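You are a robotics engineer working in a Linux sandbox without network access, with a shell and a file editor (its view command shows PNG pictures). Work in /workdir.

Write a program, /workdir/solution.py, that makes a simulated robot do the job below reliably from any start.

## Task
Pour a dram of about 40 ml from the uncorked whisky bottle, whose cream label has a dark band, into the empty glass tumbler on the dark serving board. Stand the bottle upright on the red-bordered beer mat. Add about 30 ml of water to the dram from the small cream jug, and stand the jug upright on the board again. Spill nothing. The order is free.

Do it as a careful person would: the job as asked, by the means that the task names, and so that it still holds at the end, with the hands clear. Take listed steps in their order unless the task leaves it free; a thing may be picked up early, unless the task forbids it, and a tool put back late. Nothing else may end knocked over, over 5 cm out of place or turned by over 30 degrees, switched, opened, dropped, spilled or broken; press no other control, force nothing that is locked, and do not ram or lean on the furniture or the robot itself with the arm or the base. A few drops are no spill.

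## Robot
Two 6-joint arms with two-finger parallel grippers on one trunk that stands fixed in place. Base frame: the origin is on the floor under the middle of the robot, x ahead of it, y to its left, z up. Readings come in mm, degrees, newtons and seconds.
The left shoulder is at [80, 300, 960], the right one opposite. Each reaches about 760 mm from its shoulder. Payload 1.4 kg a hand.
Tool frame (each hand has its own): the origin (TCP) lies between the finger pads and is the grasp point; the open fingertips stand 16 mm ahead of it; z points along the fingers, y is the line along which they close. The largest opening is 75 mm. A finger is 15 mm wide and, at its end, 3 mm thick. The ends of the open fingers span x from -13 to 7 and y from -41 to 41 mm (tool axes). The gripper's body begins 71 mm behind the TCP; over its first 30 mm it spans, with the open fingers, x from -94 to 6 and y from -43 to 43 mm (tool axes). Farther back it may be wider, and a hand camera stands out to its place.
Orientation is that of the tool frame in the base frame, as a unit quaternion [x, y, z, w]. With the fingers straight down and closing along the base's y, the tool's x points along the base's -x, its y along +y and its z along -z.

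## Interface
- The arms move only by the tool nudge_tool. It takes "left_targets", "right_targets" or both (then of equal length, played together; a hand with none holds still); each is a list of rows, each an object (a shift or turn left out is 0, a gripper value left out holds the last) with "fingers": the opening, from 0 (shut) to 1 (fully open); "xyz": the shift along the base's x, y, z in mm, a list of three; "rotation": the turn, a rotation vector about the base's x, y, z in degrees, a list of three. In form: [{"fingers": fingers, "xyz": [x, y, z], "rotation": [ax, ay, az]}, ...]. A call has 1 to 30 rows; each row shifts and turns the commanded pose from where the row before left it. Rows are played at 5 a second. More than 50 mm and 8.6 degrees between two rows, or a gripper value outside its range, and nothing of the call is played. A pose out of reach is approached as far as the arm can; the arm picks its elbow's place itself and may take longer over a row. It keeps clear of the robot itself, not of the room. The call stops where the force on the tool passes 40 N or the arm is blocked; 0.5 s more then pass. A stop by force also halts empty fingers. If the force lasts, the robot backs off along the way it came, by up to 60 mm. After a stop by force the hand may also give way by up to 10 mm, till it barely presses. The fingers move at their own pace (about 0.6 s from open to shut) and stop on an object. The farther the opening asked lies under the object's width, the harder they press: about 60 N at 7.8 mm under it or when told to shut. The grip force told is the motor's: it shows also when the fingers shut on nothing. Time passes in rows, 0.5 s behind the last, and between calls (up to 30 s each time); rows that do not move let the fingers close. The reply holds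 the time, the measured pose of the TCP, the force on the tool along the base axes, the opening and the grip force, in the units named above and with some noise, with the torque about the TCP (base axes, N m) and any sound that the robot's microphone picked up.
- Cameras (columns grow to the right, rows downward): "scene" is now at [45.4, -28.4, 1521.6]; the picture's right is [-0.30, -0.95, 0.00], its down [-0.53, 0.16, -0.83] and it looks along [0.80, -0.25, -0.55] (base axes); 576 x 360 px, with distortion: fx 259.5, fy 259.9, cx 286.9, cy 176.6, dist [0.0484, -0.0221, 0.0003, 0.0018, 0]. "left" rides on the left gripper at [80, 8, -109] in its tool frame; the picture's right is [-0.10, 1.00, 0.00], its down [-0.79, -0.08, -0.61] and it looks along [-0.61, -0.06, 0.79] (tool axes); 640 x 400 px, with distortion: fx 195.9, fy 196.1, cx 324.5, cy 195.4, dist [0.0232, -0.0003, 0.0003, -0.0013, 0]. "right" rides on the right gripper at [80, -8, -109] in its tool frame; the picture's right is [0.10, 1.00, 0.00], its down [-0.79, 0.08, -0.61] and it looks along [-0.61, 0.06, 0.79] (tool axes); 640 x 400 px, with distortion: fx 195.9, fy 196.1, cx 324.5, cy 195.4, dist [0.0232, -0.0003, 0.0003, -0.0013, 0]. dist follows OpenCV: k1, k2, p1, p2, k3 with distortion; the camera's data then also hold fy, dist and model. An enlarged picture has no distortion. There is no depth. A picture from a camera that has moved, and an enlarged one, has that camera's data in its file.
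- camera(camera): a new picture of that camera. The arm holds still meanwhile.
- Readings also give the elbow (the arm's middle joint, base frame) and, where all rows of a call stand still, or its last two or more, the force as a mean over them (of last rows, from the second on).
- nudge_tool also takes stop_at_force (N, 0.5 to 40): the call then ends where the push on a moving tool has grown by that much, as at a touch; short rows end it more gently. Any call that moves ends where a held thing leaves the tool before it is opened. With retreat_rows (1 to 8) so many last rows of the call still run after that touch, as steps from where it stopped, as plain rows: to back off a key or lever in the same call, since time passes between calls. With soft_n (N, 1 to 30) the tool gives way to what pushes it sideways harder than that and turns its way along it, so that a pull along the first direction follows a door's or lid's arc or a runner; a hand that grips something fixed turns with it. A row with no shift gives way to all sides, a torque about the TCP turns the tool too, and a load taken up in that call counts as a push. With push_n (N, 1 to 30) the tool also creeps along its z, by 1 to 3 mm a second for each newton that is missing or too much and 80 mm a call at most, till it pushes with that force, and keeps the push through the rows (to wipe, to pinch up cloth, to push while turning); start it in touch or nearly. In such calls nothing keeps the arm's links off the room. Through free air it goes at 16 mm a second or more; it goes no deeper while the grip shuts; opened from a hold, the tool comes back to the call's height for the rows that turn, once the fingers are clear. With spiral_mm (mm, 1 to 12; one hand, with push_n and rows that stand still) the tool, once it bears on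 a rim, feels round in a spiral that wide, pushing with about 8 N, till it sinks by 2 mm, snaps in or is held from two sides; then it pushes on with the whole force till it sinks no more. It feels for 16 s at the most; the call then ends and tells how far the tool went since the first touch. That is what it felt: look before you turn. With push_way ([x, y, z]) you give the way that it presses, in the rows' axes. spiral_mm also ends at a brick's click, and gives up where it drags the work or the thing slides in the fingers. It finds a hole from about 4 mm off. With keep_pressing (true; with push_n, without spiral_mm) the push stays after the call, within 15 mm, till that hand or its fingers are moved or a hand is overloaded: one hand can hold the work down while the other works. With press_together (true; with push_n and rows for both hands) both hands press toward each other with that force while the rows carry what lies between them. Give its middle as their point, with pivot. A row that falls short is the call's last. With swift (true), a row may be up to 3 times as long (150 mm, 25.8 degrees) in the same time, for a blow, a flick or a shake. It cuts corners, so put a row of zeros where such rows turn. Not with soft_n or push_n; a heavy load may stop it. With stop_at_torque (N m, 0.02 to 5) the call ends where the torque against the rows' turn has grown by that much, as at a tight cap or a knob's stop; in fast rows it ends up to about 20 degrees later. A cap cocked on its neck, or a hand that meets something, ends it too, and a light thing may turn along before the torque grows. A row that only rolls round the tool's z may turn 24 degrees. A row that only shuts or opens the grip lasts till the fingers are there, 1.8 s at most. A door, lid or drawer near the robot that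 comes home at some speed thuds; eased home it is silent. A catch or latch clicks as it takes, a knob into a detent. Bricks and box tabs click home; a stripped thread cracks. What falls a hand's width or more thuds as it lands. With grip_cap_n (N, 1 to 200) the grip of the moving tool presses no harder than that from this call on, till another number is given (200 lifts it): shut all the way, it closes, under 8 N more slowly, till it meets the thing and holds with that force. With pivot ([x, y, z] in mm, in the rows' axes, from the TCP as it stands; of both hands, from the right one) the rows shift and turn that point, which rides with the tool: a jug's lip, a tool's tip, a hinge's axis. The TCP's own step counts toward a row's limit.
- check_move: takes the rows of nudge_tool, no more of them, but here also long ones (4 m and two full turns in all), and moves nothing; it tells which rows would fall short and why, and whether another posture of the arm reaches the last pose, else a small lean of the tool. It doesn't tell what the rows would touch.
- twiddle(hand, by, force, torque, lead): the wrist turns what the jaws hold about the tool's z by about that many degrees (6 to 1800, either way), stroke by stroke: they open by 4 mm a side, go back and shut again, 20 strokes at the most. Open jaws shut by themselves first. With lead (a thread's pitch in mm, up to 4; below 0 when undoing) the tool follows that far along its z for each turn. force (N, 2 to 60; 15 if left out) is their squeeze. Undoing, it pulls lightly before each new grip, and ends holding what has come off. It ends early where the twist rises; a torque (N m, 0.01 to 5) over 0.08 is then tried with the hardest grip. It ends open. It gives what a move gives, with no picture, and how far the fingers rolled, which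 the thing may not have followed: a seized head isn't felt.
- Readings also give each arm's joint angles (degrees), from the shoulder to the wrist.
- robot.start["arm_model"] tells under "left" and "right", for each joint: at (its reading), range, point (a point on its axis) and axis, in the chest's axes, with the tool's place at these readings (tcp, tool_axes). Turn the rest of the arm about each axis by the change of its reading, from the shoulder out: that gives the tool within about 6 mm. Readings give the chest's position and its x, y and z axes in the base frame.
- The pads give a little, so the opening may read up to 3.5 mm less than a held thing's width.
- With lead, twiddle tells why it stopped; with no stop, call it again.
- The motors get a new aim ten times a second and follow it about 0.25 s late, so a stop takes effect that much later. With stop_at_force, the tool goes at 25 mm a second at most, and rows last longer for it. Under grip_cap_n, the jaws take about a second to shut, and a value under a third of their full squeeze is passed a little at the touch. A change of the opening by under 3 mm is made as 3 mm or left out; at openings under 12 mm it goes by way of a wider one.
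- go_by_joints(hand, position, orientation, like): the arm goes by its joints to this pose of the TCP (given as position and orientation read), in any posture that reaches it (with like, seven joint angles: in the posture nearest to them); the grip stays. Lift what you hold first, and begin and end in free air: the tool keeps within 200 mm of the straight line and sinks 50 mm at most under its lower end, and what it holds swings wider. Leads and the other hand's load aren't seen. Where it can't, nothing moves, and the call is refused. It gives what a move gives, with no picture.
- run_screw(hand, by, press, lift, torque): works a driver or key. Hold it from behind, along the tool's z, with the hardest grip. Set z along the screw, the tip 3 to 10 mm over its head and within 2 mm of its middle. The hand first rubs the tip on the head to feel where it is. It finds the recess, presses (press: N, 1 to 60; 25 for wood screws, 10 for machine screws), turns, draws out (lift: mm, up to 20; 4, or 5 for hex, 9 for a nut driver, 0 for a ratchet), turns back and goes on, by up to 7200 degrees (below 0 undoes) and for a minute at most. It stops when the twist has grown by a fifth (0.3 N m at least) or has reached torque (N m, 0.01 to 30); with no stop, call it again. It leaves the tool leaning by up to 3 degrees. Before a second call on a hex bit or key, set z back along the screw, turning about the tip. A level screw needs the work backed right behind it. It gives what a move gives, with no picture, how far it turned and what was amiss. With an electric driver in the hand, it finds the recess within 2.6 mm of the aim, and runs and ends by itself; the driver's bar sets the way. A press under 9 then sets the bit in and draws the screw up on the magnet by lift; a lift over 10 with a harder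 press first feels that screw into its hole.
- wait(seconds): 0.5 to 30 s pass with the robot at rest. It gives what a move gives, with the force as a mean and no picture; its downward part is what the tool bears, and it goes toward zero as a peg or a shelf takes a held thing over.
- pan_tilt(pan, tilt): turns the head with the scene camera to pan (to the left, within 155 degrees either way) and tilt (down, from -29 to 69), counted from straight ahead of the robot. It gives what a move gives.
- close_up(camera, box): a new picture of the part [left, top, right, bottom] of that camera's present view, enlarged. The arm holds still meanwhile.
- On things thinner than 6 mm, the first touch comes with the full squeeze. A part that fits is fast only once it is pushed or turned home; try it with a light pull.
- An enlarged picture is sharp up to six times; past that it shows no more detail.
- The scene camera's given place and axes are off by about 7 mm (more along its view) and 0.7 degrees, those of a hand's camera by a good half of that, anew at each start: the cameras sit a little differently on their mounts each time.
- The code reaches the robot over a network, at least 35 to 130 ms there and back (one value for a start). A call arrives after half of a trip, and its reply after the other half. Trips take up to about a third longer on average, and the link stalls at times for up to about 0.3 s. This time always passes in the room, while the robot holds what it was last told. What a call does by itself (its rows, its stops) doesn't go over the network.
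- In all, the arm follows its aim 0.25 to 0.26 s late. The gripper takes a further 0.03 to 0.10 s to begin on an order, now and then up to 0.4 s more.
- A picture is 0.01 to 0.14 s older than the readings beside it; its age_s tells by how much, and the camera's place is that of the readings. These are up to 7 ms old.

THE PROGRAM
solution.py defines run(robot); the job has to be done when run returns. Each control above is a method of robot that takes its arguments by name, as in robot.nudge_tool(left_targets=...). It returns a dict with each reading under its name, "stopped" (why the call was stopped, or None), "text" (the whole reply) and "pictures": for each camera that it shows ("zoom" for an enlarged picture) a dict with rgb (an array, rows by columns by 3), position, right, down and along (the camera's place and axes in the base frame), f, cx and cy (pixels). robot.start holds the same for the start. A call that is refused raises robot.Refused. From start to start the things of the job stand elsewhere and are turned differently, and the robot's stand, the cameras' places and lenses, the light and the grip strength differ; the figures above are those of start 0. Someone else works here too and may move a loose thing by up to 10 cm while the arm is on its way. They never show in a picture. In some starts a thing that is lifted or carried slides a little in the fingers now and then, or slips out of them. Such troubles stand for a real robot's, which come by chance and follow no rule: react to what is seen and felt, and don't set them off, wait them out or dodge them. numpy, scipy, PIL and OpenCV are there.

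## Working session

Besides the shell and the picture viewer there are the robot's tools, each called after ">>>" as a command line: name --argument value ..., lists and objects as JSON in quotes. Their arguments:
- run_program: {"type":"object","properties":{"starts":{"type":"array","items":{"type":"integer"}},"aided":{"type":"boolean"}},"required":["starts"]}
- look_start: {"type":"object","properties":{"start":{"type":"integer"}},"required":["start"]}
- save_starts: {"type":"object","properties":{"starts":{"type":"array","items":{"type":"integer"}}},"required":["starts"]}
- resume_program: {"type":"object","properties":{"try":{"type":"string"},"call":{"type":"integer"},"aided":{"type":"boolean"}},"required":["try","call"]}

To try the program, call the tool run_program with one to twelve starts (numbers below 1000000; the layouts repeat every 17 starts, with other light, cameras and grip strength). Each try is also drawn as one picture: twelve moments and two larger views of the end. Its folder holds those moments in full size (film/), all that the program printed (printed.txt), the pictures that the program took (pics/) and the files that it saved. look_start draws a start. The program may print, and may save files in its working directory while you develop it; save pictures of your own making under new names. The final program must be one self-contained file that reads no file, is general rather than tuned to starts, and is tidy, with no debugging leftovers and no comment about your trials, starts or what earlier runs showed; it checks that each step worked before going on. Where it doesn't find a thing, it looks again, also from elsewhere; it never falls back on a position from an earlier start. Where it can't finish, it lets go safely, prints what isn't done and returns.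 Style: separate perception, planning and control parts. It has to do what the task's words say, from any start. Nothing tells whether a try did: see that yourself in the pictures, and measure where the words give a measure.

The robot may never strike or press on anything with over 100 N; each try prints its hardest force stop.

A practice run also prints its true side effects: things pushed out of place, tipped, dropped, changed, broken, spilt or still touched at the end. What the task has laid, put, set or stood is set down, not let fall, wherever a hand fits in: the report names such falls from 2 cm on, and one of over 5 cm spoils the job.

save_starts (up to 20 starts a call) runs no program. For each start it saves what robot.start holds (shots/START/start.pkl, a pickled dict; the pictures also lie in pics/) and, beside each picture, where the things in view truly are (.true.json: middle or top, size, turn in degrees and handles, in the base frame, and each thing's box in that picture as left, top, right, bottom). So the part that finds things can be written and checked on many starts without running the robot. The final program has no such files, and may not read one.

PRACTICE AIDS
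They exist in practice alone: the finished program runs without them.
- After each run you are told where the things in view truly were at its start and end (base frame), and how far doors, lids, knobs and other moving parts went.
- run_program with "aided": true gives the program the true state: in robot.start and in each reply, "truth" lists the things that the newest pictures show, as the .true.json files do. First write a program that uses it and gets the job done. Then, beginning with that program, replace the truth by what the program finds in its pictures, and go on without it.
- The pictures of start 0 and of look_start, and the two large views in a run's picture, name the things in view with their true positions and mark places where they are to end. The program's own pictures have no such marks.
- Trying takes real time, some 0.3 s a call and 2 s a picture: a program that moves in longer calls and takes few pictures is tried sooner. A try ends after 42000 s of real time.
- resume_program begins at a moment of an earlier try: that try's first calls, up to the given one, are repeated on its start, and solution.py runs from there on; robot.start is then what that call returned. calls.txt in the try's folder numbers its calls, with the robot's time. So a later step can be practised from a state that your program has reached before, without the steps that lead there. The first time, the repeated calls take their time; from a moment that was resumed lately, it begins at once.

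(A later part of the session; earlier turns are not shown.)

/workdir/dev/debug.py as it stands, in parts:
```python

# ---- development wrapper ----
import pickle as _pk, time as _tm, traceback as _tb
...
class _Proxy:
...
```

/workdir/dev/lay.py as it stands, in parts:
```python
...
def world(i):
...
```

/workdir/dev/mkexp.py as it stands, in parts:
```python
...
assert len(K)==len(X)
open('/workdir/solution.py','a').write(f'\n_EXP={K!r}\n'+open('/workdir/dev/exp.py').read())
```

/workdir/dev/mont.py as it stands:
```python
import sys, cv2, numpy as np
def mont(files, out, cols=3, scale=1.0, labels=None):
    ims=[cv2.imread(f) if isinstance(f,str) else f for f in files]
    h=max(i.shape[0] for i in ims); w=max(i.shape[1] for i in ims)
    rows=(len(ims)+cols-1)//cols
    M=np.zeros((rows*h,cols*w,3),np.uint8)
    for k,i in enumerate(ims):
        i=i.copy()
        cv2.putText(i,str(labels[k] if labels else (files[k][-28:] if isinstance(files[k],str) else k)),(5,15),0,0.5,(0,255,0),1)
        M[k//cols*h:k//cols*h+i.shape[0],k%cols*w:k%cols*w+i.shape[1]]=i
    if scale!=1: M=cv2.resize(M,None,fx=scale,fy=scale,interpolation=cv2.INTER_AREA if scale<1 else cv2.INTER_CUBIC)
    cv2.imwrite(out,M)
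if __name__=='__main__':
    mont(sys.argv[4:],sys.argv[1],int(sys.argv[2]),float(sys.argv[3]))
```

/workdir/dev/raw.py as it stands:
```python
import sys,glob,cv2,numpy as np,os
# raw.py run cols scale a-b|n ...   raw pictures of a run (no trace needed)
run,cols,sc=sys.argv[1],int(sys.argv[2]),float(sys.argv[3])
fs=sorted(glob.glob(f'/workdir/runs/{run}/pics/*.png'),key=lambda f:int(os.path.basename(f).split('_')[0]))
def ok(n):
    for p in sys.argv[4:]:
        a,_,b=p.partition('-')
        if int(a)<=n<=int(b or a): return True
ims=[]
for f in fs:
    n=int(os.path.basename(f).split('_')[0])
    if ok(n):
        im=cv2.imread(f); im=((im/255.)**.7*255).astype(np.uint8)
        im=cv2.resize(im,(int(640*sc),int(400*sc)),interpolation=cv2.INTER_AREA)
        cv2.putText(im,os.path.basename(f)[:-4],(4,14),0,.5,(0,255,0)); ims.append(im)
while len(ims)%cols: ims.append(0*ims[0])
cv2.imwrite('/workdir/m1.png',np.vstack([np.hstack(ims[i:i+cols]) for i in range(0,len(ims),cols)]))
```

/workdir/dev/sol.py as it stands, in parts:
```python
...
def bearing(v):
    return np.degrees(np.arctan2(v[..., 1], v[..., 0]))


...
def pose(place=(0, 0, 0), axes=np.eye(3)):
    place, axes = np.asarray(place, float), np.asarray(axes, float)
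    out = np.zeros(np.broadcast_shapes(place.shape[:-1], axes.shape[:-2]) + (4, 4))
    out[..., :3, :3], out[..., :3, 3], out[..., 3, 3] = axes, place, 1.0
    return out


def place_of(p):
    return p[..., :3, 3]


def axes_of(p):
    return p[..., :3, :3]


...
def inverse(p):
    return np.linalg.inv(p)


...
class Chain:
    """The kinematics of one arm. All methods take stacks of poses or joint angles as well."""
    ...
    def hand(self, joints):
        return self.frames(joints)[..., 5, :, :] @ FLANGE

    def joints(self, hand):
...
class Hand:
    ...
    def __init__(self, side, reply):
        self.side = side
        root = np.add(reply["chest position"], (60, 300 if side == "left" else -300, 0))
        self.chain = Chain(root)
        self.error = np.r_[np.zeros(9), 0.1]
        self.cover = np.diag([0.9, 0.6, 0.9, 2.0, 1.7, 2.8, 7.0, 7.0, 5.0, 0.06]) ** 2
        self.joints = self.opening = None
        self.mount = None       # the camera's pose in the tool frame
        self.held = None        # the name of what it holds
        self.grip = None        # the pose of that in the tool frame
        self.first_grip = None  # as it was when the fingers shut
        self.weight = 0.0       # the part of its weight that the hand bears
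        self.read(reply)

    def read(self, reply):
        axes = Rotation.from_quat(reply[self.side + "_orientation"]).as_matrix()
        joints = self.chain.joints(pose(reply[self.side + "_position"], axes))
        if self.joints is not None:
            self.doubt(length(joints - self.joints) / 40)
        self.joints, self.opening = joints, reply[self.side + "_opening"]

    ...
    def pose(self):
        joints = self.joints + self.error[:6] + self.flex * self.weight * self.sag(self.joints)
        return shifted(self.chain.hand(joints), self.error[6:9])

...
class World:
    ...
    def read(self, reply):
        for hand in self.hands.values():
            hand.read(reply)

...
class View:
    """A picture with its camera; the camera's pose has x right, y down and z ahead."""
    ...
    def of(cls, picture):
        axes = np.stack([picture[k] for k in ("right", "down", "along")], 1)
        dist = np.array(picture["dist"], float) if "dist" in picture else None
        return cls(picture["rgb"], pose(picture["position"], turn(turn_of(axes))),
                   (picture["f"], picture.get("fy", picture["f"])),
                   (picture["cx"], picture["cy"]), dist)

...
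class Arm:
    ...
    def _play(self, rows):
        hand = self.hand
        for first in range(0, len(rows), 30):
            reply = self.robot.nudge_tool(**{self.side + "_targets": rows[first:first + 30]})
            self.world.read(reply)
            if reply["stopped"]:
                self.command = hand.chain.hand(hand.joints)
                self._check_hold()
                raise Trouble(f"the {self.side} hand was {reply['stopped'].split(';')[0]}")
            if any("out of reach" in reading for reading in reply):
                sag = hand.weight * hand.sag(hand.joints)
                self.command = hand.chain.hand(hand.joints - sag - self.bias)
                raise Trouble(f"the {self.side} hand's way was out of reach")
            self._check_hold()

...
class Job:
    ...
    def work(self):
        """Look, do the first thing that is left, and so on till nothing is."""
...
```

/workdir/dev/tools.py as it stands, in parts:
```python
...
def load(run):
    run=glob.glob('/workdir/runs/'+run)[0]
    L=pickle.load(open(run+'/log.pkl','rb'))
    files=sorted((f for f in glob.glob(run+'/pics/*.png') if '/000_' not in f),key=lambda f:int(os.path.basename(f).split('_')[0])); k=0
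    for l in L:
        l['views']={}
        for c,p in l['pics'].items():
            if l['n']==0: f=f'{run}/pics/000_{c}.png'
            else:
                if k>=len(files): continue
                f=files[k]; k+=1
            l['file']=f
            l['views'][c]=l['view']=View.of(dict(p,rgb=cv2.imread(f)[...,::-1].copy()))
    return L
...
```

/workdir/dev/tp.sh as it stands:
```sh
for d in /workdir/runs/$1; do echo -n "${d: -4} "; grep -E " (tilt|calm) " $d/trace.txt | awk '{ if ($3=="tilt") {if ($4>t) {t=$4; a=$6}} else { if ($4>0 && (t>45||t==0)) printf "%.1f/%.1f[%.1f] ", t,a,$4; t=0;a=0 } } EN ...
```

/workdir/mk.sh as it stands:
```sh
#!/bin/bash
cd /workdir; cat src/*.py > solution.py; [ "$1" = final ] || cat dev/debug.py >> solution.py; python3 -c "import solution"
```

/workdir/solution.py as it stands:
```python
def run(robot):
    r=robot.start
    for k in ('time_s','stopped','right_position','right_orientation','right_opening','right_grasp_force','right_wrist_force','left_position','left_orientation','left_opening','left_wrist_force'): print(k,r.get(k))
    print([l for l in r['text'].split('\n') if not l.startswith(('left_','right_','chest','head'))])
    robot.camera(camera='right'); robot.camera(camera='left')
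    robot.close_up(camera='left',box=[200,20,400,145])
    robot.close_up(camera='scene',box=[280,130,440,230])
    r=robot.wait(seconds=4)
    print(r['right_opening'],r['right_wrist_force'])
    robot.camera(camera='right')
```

>>> resume_program --try "029_start1021" --call 563

```text
start 1021: the program ran to its end; ended at 557 s after 6 calls; force stops 0; side effects: jug tipped; spilled 124 ml or g; jug was dropped, not set down; something was spilt; picture: runs/030_start1021/film.png
truly, at the start (base frame, mm): 
truly, at the end (base frame, mm): whisky bottle middle [712.0, 111.0, 1042.0], turned 136.0 degrees; medium tumbler middle [596.0, -145.0, 975.0], turned -126.0 degrees; beer mat middle [709.0, 111.0, 904.0], turned 144.0 degrees; water jug middle [393.0, -777.0, 27.0], turned 129.0 degrees; serving board top [615.0, -278.0, 931.0], turned -97.0 degrees; dasher top middle [672.0, -221.0, 1034.0], turned -97.0 degrees; glass jar middle [550.0, -398.0, 1006.0], turned -97.0 degrees; dasher bottle middle [672.0, -221.0, 978.0], turned -97.0 degrees; serving board middle [615.0, -278.0, 917.0], turned -97.0 degrees; whisky bottle middle [810.0, -287.0, 1188.0], turned -97.0 degrees; cork stopper middle [627.0, 239.0, 919.0], turned -97.0 degrees; whisky bottle middle [790.0, -456.0, 1166.0], turned -87.0 degrees; cork stopper middle [810.0, -287.0, 1334.0], turned -97.0 degrees; cork stopper middle [790.0, -456.0, 1290.0], turned -87.0 degrees; whisky bottle middle [871.0, 88.0, 1175.0], turned -102.0 degrees
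truly, parts that move: top bar drawer slides from 0 (shut) to 415 (open) mm: 0 at the start, 0 to 0 on the way, 0 at the end
time_s 551.9
stopped stopped in row 11 (right hand): the held thing left the tool; the commanded pose is now the measured one
right_position [505.9, -236.6, 1120.9]
right_orientation [-0.171, 0.792, 0.083, 0.58]
right_opening 0.0
right_grasp_force 40.0
right_wrist_force [0.3, -0.8, 0.0]
left_position [469.2, -22.6, 1079.3]
left_orientation [0.339, 0.746, -0.234, 0.523]
left_opening 74.9
left_wrist_force [0.1, 0.2, -0.6]
['time_s: 551.9', "right joints allow a turn about the tool's z of: [130.0, -110.0]", 'heard: thud, thud, thud', 'stopped in row 11 (right hand): the held thing left the tool; the commanded pose is now the measured one']
0.0 [-0.7, 0.5, -0.3]
```

```bash
cd /workdir; ls runs/030_start1021/pics | tr '\n' ' '; python3 dev/raw.py 030_start1021 3 0.8 0-999; cat runs/029_start1021/pics/591_right.json; ls runs/030_start1021/film
```

```text
610_right.json 610_right.png 611_left.json 611_left.png 612_zoom.json 612_zoom.png 613_zoom.json 613_zoom.png 615_right.json 615_right.png {"position": [454.8, -292.4, 988.4], "right": [-0.3645, 0.9262, -0.0958], "down": [-0.2944, -0.0171, 0.9555], "along": [0.8834, 0.3765, 0.2789], "f": 195.9, "cx": 324.5, "cy": 195.4, "fy": 196.1, "dist": [0.0232, -0.0003, 0.0003, -0.0013, 0], "model": "radial", "age_s": 0.032}00_0s.png
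01_27s.png
02_52s.png
03_80s.png
04_109s.png
05_138s.png
06_176s.png
07_221s.png
08_275s.png
09_365s.png
10_451s.png
11_557s.png
```

View /workdir/m1.png

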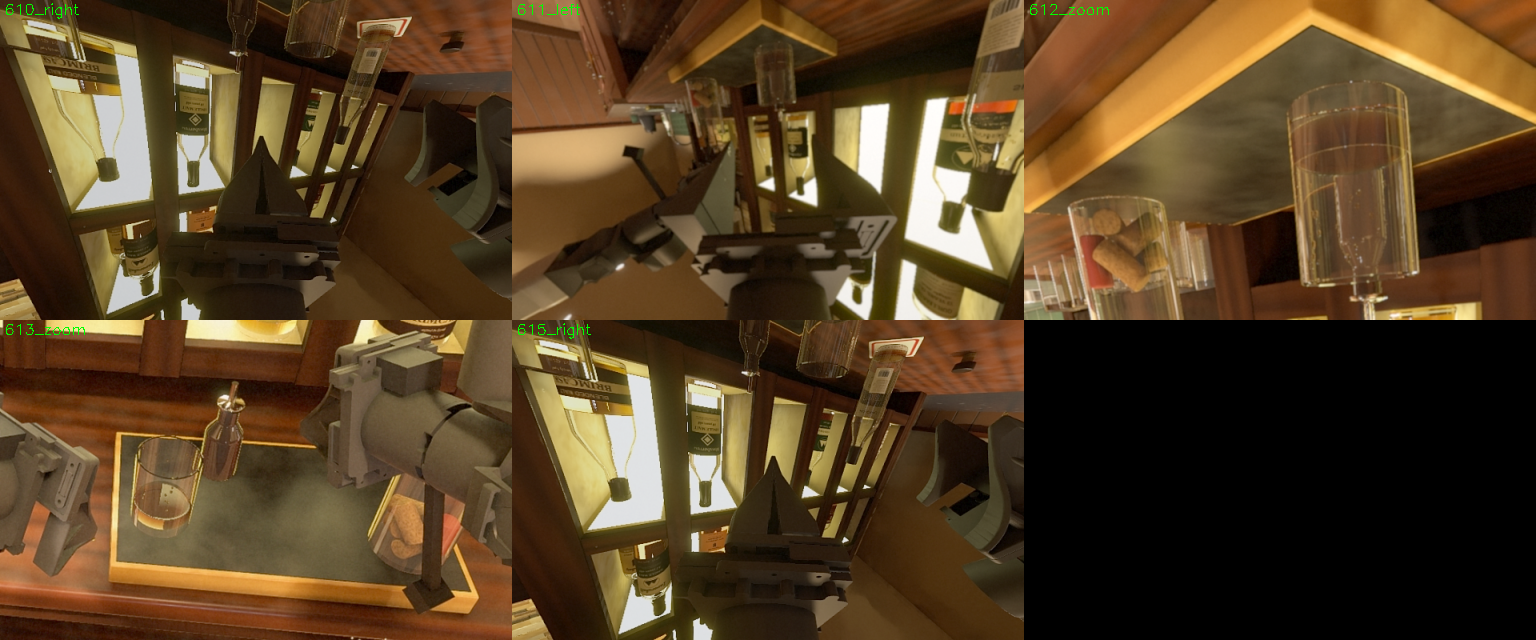

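```bash
cd /workdir && ./mk.sh && tail -12 dev/debug.py; cat dev/v.py; cat runs/029_start1030/pics/000_left.json; echo; cat start0/pics/000_left.json; echo; ls shots | tr '\n' ' '; cat dev/lay2.sh; ls dev | tr '\n' ' '
```

```text
_run=run
def run(robot):
    try:
        P=_Proxy(robot)
        if robot.start.get('time_s',1)>0:
            P.start=dict(P.wait(seconds=.5),pictures={c:P.camera(camera=c)['pictures'][c] for c in('scene','left','right')})
            J=Job(P); J.poured.add(WHISKY); J.eyes.aim_head(0,42); J.work()
        else: _run(P)
    except Trouble: pass
    except Exception: print(_tb.format_exc()[-500:])
    finally:
        _pk.dump(_LOG,open('log2.pkl','wb')); open('trace.txt','w').write('\n'.join(_TXT)+'\n')
from tools import *
def load2(run):
    run=sorted(glob.glob('/workdir/runs/'+run))[-1]
    L=pickle.load(open(run+'/log2.pkl','rb'))
    files=sorted((f for f in glob.glob(run+'/pics/*.png') if '/000_' not in f),key=lambda f:int(os.path.basename(f).split('_')[0]))
    for l in L: l['file']=files[l['pic']-1] if l['pic']<=len(files) else None
    return L
def view(l): return View(cv2.imread(l['file'])[...,::-1].copy(),l['camera'],l['focal'],l['centre'],l['dist'])
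def getworld(l):
    d=pickle.loads(l['world']); w=World.__new__(World); w.room_yaw=d['yaw']; w.things=d['things']; w.hands={}
    for k,h in d['hands'].items():
        H=Hand.__new__(Hand); vars(H).update(h); H.chain=Chain((60,300 if k=='left' else -300,960)); w.hands[k]=H
    return w
if __name__=='__main__':
    L=load2(sys.argv[1]); pats=sys.argv[4:]; raw='raw' in pats
    def ok(l,p):
        if '-' in p: a,b=p.split('-'); return int(a)<=l['n']<=int(b)
        return p==str(l['n']) if p.isdigit() else l['tag'].endswith(p)
    sel=[l for l in L if any(ok(l,p) for p in pats)]
    mont([draw(view(l),{} if raw else l['things'],gamma=.75) for l in sel],'m1.png',int(sys.argv[2]),float(sys.argv[3]),[f"{l['n']} {l['cam']} {l['tag'][-30:]}" for l in sel])
{"position": [318.7, 307.0, 995.9], "right": [0.109, 0.994, 0.0082], "down": [0.7803, -0.0907, 0.6188], "along": [0.6158, -0.061, -0.7855], "f": 195.9, "cx": 324.5, "cy": 195.4, "fy": 196.1, "dist": [0.0232, -0.0003, 0.0003, -0.0013, 0], "model": "radial", "age_s": 0.093}
{"position": [317.9, 307.0, 994.8], "right": [0.107, 0.9943, 0.0062], "down": [0.7841, -0.0882, 0.6143], "along": [0.6114, -0.0608, -0.789], "f": 195.9, "cx": 324.5, "cy": 195.4, "fy": 196.1, "dist": [0.0232, -0.0003, 0.0003, -0.0013, 0], "model": "radial", "age_s": 0.04}
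0 1 10 109 11 112 12 126 129 13 14 15 16 2 24 27 3 4 41 44 5 6 7 75 78 8 9 92 95 export OMP_NUM_THREADS=1; cd /workdir/dev; python3 -c "import tools"; printf "%s\n" "$@" | xargs -P2 -n3 python3 lay.py 2>&1
D.pkl G.pkl GG.pkl H.pkl Y.pkl acc.py base0.py core.py debug.py e1.py e2.py e3.py e4.py e5.py ed.py ex.py ex2.py exp.py g1.py g10.py g11.py g12.py g13.py g14.py g15.py g2.py g3.py g4.py g5.py g6.py g7.py g8.py g9.py gd.py gr.py gr2.py gs.py kin.py last.py lay.py lay2.sh m1.png m2.png mkexp.py mont.py names.py old pl.py plot.py pm.py probe.py pud.py raw.py rect.py show.py sol.py sv.py t1.py t10.py t11.py t12.py t13.py t14.py t15.py t16.py t17.py t18.py t19.py t2.py t20.py t21.py t3.py t4.py t5.py t6.py t7.py t8.py t9.py tips.py tools.py tp.sh trk.py trk2.py trk3.py uw.py v.py wk.py z.py 
```

```bash
cd /workdir && cat dev/tools.py | head -20; cat > dev/replay.py <<'E'
# replay.py RUN MAXPIC : runs the run's own solution (+debug wrapper) on its recorded pictures with an ideal arm
import sys,glob,os,json,pickle,types,cv2,numpy as np
run=sorted(glob.glob('/workdir/runs/'+sys.argv[1]))[-1]; last=int(sys.argv[2])
src=open(run+'/solution.py').read().split('# ---- development wrapper')[0]+open('/workdir/dev/debug.py').read()
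S=types.ModuleType('solution'); sys.modules['solution']=S; exec(compile(src,'solution','exec'),S.__dict__)
num=lambda f:int(os.path.basename(f).split('_')[0])
files=sorted(glob.glob(run+'/pics/*.png'),key=num)
def pic(f): return dict(json.load(open(f[:-3]+'json')),rgb=cv2.imread(f)[...,::-1].copy())
s0=pickle.load(open('/workdir/shots/0/start.pkl','rb'))
def rd(r,s): return S.pose(r[s+'_position'],S.Rotation.from_quat(r[s+'_orientation']).as_matrix())
M={s:S.inverse(rd(s0,s))@S.View.of(s0['pictures'][s]).camera for s in('left','right')}
class Done(Exception): pass
class Fake:
    class Refused(Exception): pass
    def __init__(s):
        P={c:pic(f'{run}/pics/000_{c}.png') for c in('scene','left','right')}
        s.p={h:S.View.of(P[h]).camera@S.inverse(M[h]) for h in M}; s.o={h:75. for h in M}
        s.start=dict(s.reply(),pictures=P,time_s=0.); s.files=[f for f in files if num(f)>0]
    def reply(s):
        r={'chest position':[0,0,960.],'stopped':None,'text':'','time_s':getattr(s,'k',0)}
        for h in M: r[h+'_position']=S.place_of(s.p[h]); r[h+'_orientation']=S.Rotation.from_matrix(S.axes_of(s.p[h])).as_quat(); r[h+'_opening']=s.o[h]
        return r
    def camera(s,camera,box=None):
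        f=s.files.pop(0); s.k=num(f); key=camera if box is None else 'zoom'
        if s.k>last: raise Done()
        if not f.endswith(key+'.png'): print('mismatch',f[-14:],camera,box is None)
        p=pic(f)
        if camera in M and f.endswith(camera+'.png'):
            s.p[camera]=S.View.of(p).camera@S.inverse(M[camera]); J.world.read(s.reply())
        return dict(s.reply(),pictures={key:p})
    close_up=camera
    def wait(s,**k): return s.reply()
    pan_tilt=wait
    def nudge_tool(s,**k):
        h=[x for x in k if x.endswith('_targets')][0][:-8]; a=J.arms[h]
        s.p[h]=a.hand.chain.hand(a.aim)
        for r in k[h+'_targets']:
            if 'fingers' in r: s.o[h]=75. if r['fingers']>.9 else 63.
        return s.reply()
P=S._Proxy(Fake()); J=S.Job(P); S.Job.MOST_ROUNDS=24
try: J.work()
except Done: pass
finally: pickle.dump(S._LOG,open(run+'/log2.pkl','wb')); open(run+'/trace.txt','w').write('\n'.join(S._TXT)+'\n')
E
export OMP_NUM_THREADS=1; (python3 dev/replay.py 029_start1030 206 & python3 dev/replay.py 029_start1021 606; wait); grep -v -E "follow|ring|calm|tilt" runs/029_start1030/trace.txt | cut -c1-190
```

```text
import sys,glob,pickle,os,time,types
import numpy as np, cv2
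np.set_printoptions(precision=2,suppress=True,linewidth=200)
src=''.join(open(f).read() for f in sorted(glob.glob('/workdir/src/*.py')))
if open('/workdir/dev/sol.py').read()!=src: open('/workdir/dev/sol.py','w').write(src)
import sol
from sol import *
from mont import mont
def load(run):
    run=glob.glob('/workdir/runs/'+run)[0]
    L=pickle.load(open(run+'/log.pkl','rb'))
    files=sorted((f for f in glob.glob(run+'/pics/*.png') if '/000_' not in f),key=lambda f:int(os.path.basename(f).split('_')[0])); k=0
    for l in L:
        l['views']={}
        for c,p in l['pics'].items():
            if l['n']==0: f=f'{run}/pics/000_{c}.png'
            else:
                if k>=len(files): continue
                f=files[k]; k+=1
            l['file']=f
The tumbler holds 41 ml after pouring from the bottle.
164 Looking again, as the level in the tumbler cannot be read.
283 Looking again, as the level in the tumbler cannot be read.
The tumbler holds 39 ml after pouring from the bottle.
mismatch s/567_zoom.png right True
mismatch s/571_left.png scene False
mismatch /572_right.png scene False
mismatch /574_right.png scene False
529 Looking again, as the board was not found.
mismatch s/576_zoom.png scene True
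mismatch /578_right.png scene False
mismatch /581_right.png scene False
535 Looking again, as the board was not found.
mismatch s/582_zoom.png scene True
mismatch /584_right.png scene False
mismatch /591_right.png scene False
mismatch s/593_zoom.png left True
mismatch s/594_zoom.png right True
543 Looking again, as there is no free way to put the bottle away.
mismatch s/596_left.png scene False
mismatch s/600_left.png scene False
547 Looking again, as the board was not found.
mismatch s/601_zoom.png scene True
mismatch s/604_left.png scene False
553 Looking again, as the board was not found.
  0    0.0 > look_round
  8    9.0 search board [ 621.5 -261.5  903. ] y-6 l0.0 0.69 1.00 dt 0.74
  8    9.0 search jug [ 591.7 -259.1  931. ] y42 l0.0 0.81 1.00 dt 0.54
  8    9.0 search bottle [584.6  43.1 903. ] y-7 l0.0 0.52 1.00 dt 0.40
  8    9.0 search jar [ 568.6 -388.7  931. ] y-7 l0.0 0.65 1.00 dt 0.23
  8    9.0 search tumbler [ 619.2 -110.2  931. ] y-7 l0.0 0.56 1.00 dt 0.20
  8    9.0 search dasher [ 687.8 -206.9  931. ] y-7 l0.0 0.62 1.00 dt 0.12
  8    9.0 search mat [763.8 107.5 903. ] y14 l0.0 0.90 0.51 dt 0.61
  9   10.0 locate left [  2.4  -5.7 -10.1  -2.3   3.7   0.1] err [-0.4  0.7  0.8  2.  -0.8 -0.8 12.   2.8 -0.3  0.1] w/ None dt 0.25
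 10   11.0 locate right [  0.8   6.3 -11.8   0.9   5.2   0.3] err [ 0.6  0.9  0.8  3.1 -0.9 -0.4 15.3  0.5  1.1  0.1] w/ None dt 0.23
 10   11.0 take bottle left [ 588.1   41.4 1040.7] h-26 p4 d -90  dt 1.55
 10   11.0 > pick_up
 10   11.0 route left [ 512.   79. 1047.] [ 512.   79. 1047.] dt 0.11
 12   15.0 locate left [ 4.8  3.6 -1.6  0.9 -1.2 -0.2] err [ 1.1  0.   0.6  3.8 -1.8  0.7 20.6  4.  -2.5  0.1] w/ None dt 0.26
 14   17.0 fit bottle [-1.2 -0.6  0.   0.   0.   0. ] score 0.49 [('l', 0.46, 1.0), ('s', 0.52, 1.0)] dt 0.20
 16   19.0 locate left [-0.6 -2.7 -0.2  0.3 -0.1 -0.3] err [ 0.9 -0.   0.4  4.2 -2.   0.6 21.2  3.2 -2.5  0.1] w/ None dt 0.22
 18   21.0 fit bottle [0.2 0.8 0.  0.  0.  0. ] score 0.52 [('l', 0.52, 0.86), ('s', 0.51, 0.88)] dt 0.18
 19   22.0 locate left [0.  0.3 0.  0.  0.  0. ] err [ 0.9 -0.   0.4  4.2 -1.9  0.6 21.3  3.2 -2.4  0.1] w/ None dt 0.20
 20   23.0 fit bottle [-1.2  0.8  0.   0.   0.   0. ] score 0.52 [('l', 0.52, 0.86)] dt 0.08
 22   28.0 locate left [ 0.2  0.   0.1 -0.1 -0.  -0.1] err [ 0.9 -0.   0.4  4.2 -1.9  0.7 21.1  3.1 -2.4  0.1] w/ None dt 0.18
 23   29.0 fit bottle [-0.5  0.2  0.   0.   0.   0. ] score 0.49 [('l', 0.49, 0.64)] dt 0.07
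 24   29.0 > grip
 28   38.0 locate left [ 0.4 -3.   5.6 -0.6 -1.   0. ] err [ 0.6  0.   0.4  4.1 -1.6  0.4 20.7  2.6 -3.1  0.1] w/ bottle dt 0.13
 31   41.0 fit bottle [ 0.4 -1.3  0.6 -0.7  1.1 -1.6] score 0.52 [('s', 0.58, 0.78), ('l', 0.37, 0.25), ('r', 0.39, 0.13)] dt 0.20
 31   41.0 fit bottle [ 0.4 -1.2  0.6 -0.7  1.1 -0.9] score 0.52 [('s', 0.58, 0.78), ('l', 0.37, 0.24), ('r', 0.39, 0.13)] dt 0.13
 31   41.0 fit bottle [ 6.6 -0.4  8.6 -0.1 -3.9 -0.6] score 0.41 [('s', 0.43, 0.77), ('l', 0.42, 0.22), ('r', 0.27, 0.13)] dt 0.13
 31   41.0 fit bottle [ 0.4 -0.7  9.1 -0.4 -0.2 -1.4] score 0.34 [('s', 0.36, 0.78), ('l', 0.44, 0.23), ('r', 0.1, 0.17)] dt 0.13
 31   41.0 fit bottle [ 4.8 -0.8 -2.8 -0.2 -1.5 -2. ] score 0.29 [('s', 0.32, 0.68), ('l', 0.25, 0.4), ('r', 0.18, 0.12)] dt 0.13
 31   41.0 pour (np.float64(240.0), 0, array([42.8, 19.6, 16.3, 14.4, 14.1, 13.7, 13.3])) [ 495.7 -144.3 1057.1] h18 p22 dt 0.14
 31   41.0 > pour
 31   41.0 route right [ 496. -144. 1057.] [ 496. -144. 1057.] dt 0.13
 33   44.0 locate right [ 2.4 -5.6 -0.5  0.1 -0.1 -0.1] err [ 0.4 -0.   0.9  3.5 -0.7 -0.3 19.2 -4.5 -1.2  0.1] w/ None dt 0.24
 35   46.0 fit tumbler [ 0.5 -2.5  0.   0.   0.   0. ] score 0.52 [('r', 0.46, 1.0), ('s', 0.58, 1.0)] dt 0.16
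 37   48.0 locate right [-0.4  2.4 -1.3  0.2 -0.  -0.2] err [ 0.6  0.3  0.7  3.4 -1.1 -0.2 17.9 -2.9 -2.2  0.1] w/ None dt 0.20
 39   50.0 fit tumbler [-0.8  0.2  0.   0.   0.   0. ] score 0.57 [('r', 0.65, 1.0), ('s', 0.46, 0.84)] dt 0.15
 39   50.0 route left [ 586.   40. 1111.] [ 692.   11. 1027.] dt 0.20
 41   53.0 locate right [ 0.9  0.7  0.   0.1  0.  -0. ] err [ 0.6  0.4  0.6  3.5 -1.1 -0.1 18.5 -2.2 -2.4  0.1] w/ None dt 0.18
 43   55.0 fit tumbler [0.3 0.7 0.  0.  0.  0. ] score 0.54 [('r', 0.63, 1.0), ('s', 0.44, 0.84)] dt 0.14
 45   58.0 locate right [-0.2  0.7 -0.6 -0.1  0.1  0.1] err [ 0.6  0.4  0.6  3.6 -1.1 -0.1 18.6 -1.7 -2.5  0.1] w/ None dt 0.19
 47   60.0 fit tumbler [-0.2  0.5  0.   0.   0.   0. ] score 0.38 [('r', 0.31, 1.0), ('s', 0.46, 0.84)] dt 0.14
 48   61.0 fit gauge [-2.2  0.2 -1.4  0.   0.   0. ] score 0.42 [('r', 0.42, 1.0)] dt 0.10
 48   61.0 fit gauge [ 2.3  1.5 -1.4  0.   0.   0. ] score 0.42 [('r', 0.42, 1.0)] dt 0.09
 48   61.0 fit gauge [-5.1 -2.2 -1.3  0.   0.   0. ] score 0.61 [('r', 0.61, 1.0)] dt 0.08
 48   61.0 fit gauge [-0.5 -0.8 -1.3  0.   0.   0. ] score 0.61 [('r', 0.61, 1.0)] dt 0.08
 48   61.0 fit gauge [ 4.2  0.6 -1.3  0.   0.   0. ] score 0.61 [('r', 0.61, 1.0)] dt 0.08
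 48   61.0 fit gauge [ 8.9  2.  -1.3  0.   0.   0. ] score 0.61 [('r', 0.61, 1.0)] dt 0.08
 55   69.0 locate left [ 1.8  6.1  5.4 -1.2 -0.9 -0.1] err [ 1.  -0.1  0.4  3.7 -2.   0.3 20.7  3.6 -1.7  0.1] w/ bottle dt 0.11
 58   72.0 fit bottle [ 1.6 -0.7 -2.4  2.2  0.8 -0.4] score 0.48 [('s', 0.64, 0.75), ('l', 0.08, 0.3), ('r', 0.47, 0.77)] dt 0.29
 58   72.0 fit bottle [ 1.7 -0.7 -2.5  1.8  0.2 -0.1] score 0.48 [('s', 0.64, 0.75), ('l', 0.08, 0.3), ('r', 0.47, 0.76)] dt 0.18
 58   72.0 fit bottle [ -4.7 -11.8   2.9   0.6  -2.1   0.9] score 0.48 [('s', 0.64, 0.75), ('l', 0.08, 0.3), ('r', 0.48, 0.76)] dt 0.18
 58   72.0 fit bottle [ 3.  -9.5 -2.4 -0.9 -3.3  0.4] score 0.28 [('s', 0.32, 0.74), ('l', 0.0, 0.31), ('r', 0.34, 0.76)] dt 0.17
 58   72.0 fit bottle [-0.7 -1.3 -1.2  1.5  0.4  0.9] score 0.24 [('s', 0.27, 0.72), ('l', 0.14, 0.47), ('r', 0.26, 0.76)] dt 0.18
 76   93.0 locate left [-1.2 -0.9  0.  -2.4 -4.6  1.6] err [ 1.  -0.   0.4  3.6 -1.8  0.2 19.9  3.5 -2.5  0.1] w/ bottle dt 0.09
 79   96.0 fit bottle [ 1.   3.   1.8  2.7  4.2 -1.3] score 0.50 [('s', 0.61, 0.83), ('l', 0.35, 0.25), ('r', 0.4, 0.6)] dt 0.26
 79   96.0 fit bottle [ 1.   2.9  1.8  0.1 -0.4  0.2] score 0.49 [('s', 0.61, 0.83), ('l', 0.33, 0.25), ('r', 0.39, 0.6)] dt 0.17
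 79   96.0 fit bottle [-5.5 -8.9  5.6  0.3  0.1 -0. ] score 0.49 [('s', 0.61, 0.83), ('l', 0.33, 0.25), ('r', 0.39, 0.6)] dt 0.16
 79   96.0 fit bottle [-3.7 -1.1  4.7  0.5  0.1 -0. ] score 0.30 [('s', 0.31, 0.81), ('l', 0.39, 0.28), ('r', 0.24, 0.57)] dt 0.16
 79   96.0 fit bottle [-7.4 -6.2  6.7  0.4 -0.1  0.1] score 0.28 [('s', 0.35, 0.8), ('l', 0.31, 0.33), ('r', 0.19, 0.57)] dt 0.18
105  126.0 locate left [-0.5 -1.8 -5.1 -2.3 -4.7  0.4] err [ 1.   0.   0.4  3.4 -2.   0.2 19.6  3.5 -4.   0.1] w/ bottle dt 0.11
108  130.0 fit bottle [-0.6 -0.8  0.8  1.1  1.8 -0.1] score 0.47 [('s', 0.6, 0.84), ('l', 0.28, 0.26), ('r', 0.39, 0.57)] dt 0.38
108  130.0 fit bottle [-0.6 -0.7  0.9  0.4  0.6  0.2] score 0.47 [('s', 0.6, 0.84), ('l', 0.27, 0.26), ('r', 0.38, 0.57)] dt 0.22
108  130.0 fit bottle [ -7.6 -12.6   3.1   0.3   0.4   0.2] score 0.47 [('s', 0.6, 0.84), ('l', 0.27, 0.26), ('r', 0.38, 0.57)] dt 0.22
108  130.0 fit bottle [-2.4 -4.1  2.3 -0.   0.1 -0.4] score 0.26 [('s', 0.29, 0.84), ('l', 0.27, 0.29), ('r', 0.23, 0.56)] dt 0.22
108  130.0 fit bottle [-3.6 -3.5  2.2  0.   0.2 -0.2] score 0.23 [('s', 0.27, 0.81), ('l', 0.26, 0.42), ('r', 0.15, 0.56)] dt 0.25
134  159.0 locate left [-1.1  0.7  4.3 -2.4 -4.7  0.2] err [ 0.9  0.   0.4  3.2 -1.9  0.2 18.2  3.4 -4.2  0.1] w/ bottle dt 0.09
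137  162.0 fit bottle [ 0.7 -0.8 -0.4 -0.3 -0.7 -0.2] score 0.47 [('s', 0.56, 0.85), ('l', 0.21, 0.27), ('r', 0.47, 0.64)] dt 0.28
137  162.0 fit bottle [ 0.7 -0.8 -0.4 -0.3 -0.7 -0.2] score 0.47 [('s', 0.56, 0.85), ('l', 0.21, 0.27), ('r', 0.47, 0.64)] dt 0.18
137  162.0 fit bottle [ -6.3 -12.9   0.4  -0.4  -0.8  -0.2] score 0.47 [('s', 0.56, 0.85), ('l', 0.2, 0.27), ('r', 0.47, 0.64)] dt 0.18
137  162.0 fit bottle [-0.6 -8.9 -1.9 -0.2  0.  -0.8] score 0.29 [('s', 0.32, 0.83), ('l', 0.22, 0.3), ('r', 0.31, 0.61)] dt 0.18
137  162.0 fit bottle [ 3.1 -4.1 -2.5  0.1  0.8 -1.1] score 0.24 [('s', 0.27, 0.8), ('l', 0.16, 0.47), ('r', 0.26, 0.58)] dt 0.19
167  195.0 route right [ 300. -360. 1080.] [ 300. -360. 1080.] dt 0.12
169  198.0 locate right [-1.5 -0.3  0.3  0.2 -0.1 -0.1] err [ 0.6  0.4  0.5  3.8 -0.9 -0.3 17.9 -1.6 -2.4  0.1] w/ None dt 0.23
169  198.0 > put_away
169  198.0 > stand
169  198.0 stand [763.8 107.5 905. ] y-100 l0.0 dt 0.01
169  198.0 route left [ 689.   14. 1069.] [ 762.  110. 1069.] dt 0.23
171  202.0 locate left [-1.5 -1.6 -5.1  0.5  0.5  5.8] err [ 0.8  0.1  0.5  3.7 -2.5  0.5 18.2  3.6 -4.1  0.1] w/ bottle dt 0.04
174  205.0 fit bottle [ 2.1  2.3  5.6 -1.  -2.4  1.3] score 0.55 [('s', 0.63, 0.62), ('l', 0.34, 0.26), ('r', 0, 0.0)] dt 0.18
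174  205.0 fit bottle [ 5.4  2.6  3.5 -1.1 -2.2 -0.1] score 0.54 [('s', 0.61, 0.62), ('l', 0.38, 0.27), ('r', 0, 0.0)] dt 0.12
174  205.0 fit bottle [-0.5  1.9 12.5 -1.5  1.1 -0.8] score 0.53 [('s', 0.59, 0.63), ('l', 0.39, 0.28), ('r', 0, 0.0)] dt 0.12
174  205.0 fit bottle [ 4.7  2.2  2.  -1.1 -1.3 -2.6] score 0.38 [('s', 0.36, 0.51), ('l', 0.43, 0.32), ('r', 0, 0.0)] dt 0.12
174  205.0 fit bottle [-1.7  0.9 11.6 -1.4  0.3  0.8] score 0.36 [('s', 0.31, 0.49), ('l', 0.43, 0.35), ('r', 0, 0.0)] dt 0.12
175  206.0 fit mat [-0.1 -0.6  0.   0.   0.   0.3] score 0.91 [('s', 0.91, 0.43)] dt 0.08
175  206.0 > set_down
178  206.0 > release
181  206.0 > look_round
181  206.0 route left [ 300.  360. 1080.] [ 300.  360. 1080.] dt 0.14
```

```bash
cd /workdir/dev && cat > j1.py <<'E'
from tools import *
import json
s0=pickle.load(open('/workdir/shots/0/start.pkl','rb'))
def rd(r,s): return pose(r[s+'_position'],Rotation.from_quat(r[s+'_orientation']).as_matrix())
M={s:inverse(rd(s0,s))@View.of(s0['pictures'][s]).camera for s in('left','right')}
run,side=sys.argv[1:3]
for n in sys.argv[3:]:
    p=json.load(open(f'/workdir/runs/{run}/pics/{int(n):03d}_{side}.json')); p['rgb']=np.zeros((2,2,3))
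    P=View.of(p).camera@inverse(M[side]); c=Chain((60,300 if side=='left' else -300,960))
    print(n,place_of(P),'h',bearing(P[:3,2]).round(1),'p',-np.degrees(np.arcsin(P[2,2])).round(1),c.joints(P))
E
python3 j1.py 029_start1030 left 10 28 38 69 159 202 223 237 248 270 293 317 344 356; cd ..; python3 dev/raw.py 029_start1030 4 0.7 7 220 223 241 245 248 267 270 290 314 317 341; grep -h "search mat" runs/02[4-8]_*/trace.txt | awk '{print $5}' | tr -d '[' | sort -n | tail -8 | tr '\n' ' '; ls -d runs/02[3-8]_* | awk -F'start' '{ if ($2%17==10) print $0}'
```

```text
10 [ 297.26  358.87 1078.73] h -20.0 p 55.6 [ 23.29 -19.1   10.07  72.52 -22.8   37.7 ]
28 [ 527.49   53.8  1067.04] h -25.2 p -0.7 [-28.88   9.11  31.14 -40.92   3.72  -0.84]
38 [ 568.1    33.7  1099.31] h -25.0 p -2.4 [-28.68  15.99  16.41 -34.83   3.69  -0.62]
69 [ 670.18    7.7  1055.86] h -25.6 p -5.5 [-30.16  44.54  -7.68 -42.42   4.52  68.19]
159 [ 667.73   11.02 1070.5 ] h -25.9 p -9.5 [-30.21  45.85  -6.31 -49.07   4.21  86.24]
202 [ 743.88  100.81 1094.07] h -3.5 p -1.4 [-19.93  50.44 -37.6  -14.26  16.46  -1.85]
223 [ 404.15  399.63 1141.72] h 11.6 p 4.7 [ 19.9  -34.02  41.75  -2.99  -8.29   0.73]
237 [ 754.54   93.62 1080.32] h -6.2 p 1.2 [-19.51  55.21 -45.71  -8.25  13.35  -1.35]
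248 [ 399.68  399.06 1175.08] h 11.9 p 3.3 [ 20.02 -34.35  35.5    2.22  -8.14   0.45]
270 [ 397.52  398.09 1173.4 ] h 11.2 p 3.7 [ 20.54 -34.76  35.73   2.75  -9.35   0.69]
293 [ 403.97  397.63 1156.43] h 11.1 p 6.2 [ 19.88 -33.03  36.54   2.76  -8.76   0.28]
317 [ 407.11  401.84 1157.76] h 10.9 p 6.2 [ 20.85 -31.94  35.77   2.44  -9.92   0.4 ]
344 [ 409.06  400.25 1165.48] h 11.1 p 5.0 [ 20.05 -31.89  35.12   1.81  -8.96   0.54]
356 [ 301.67  365.93 1091.3 ] h -14.6 p 52.5 [ 23.91 -20.85   9.56  70.35 -22.26  38.54]
765. 766.6 767.1 768.6 768.8 771.1 771.2 771.5 runs/024_start214
runs/025_start316
runs/026_start418
```

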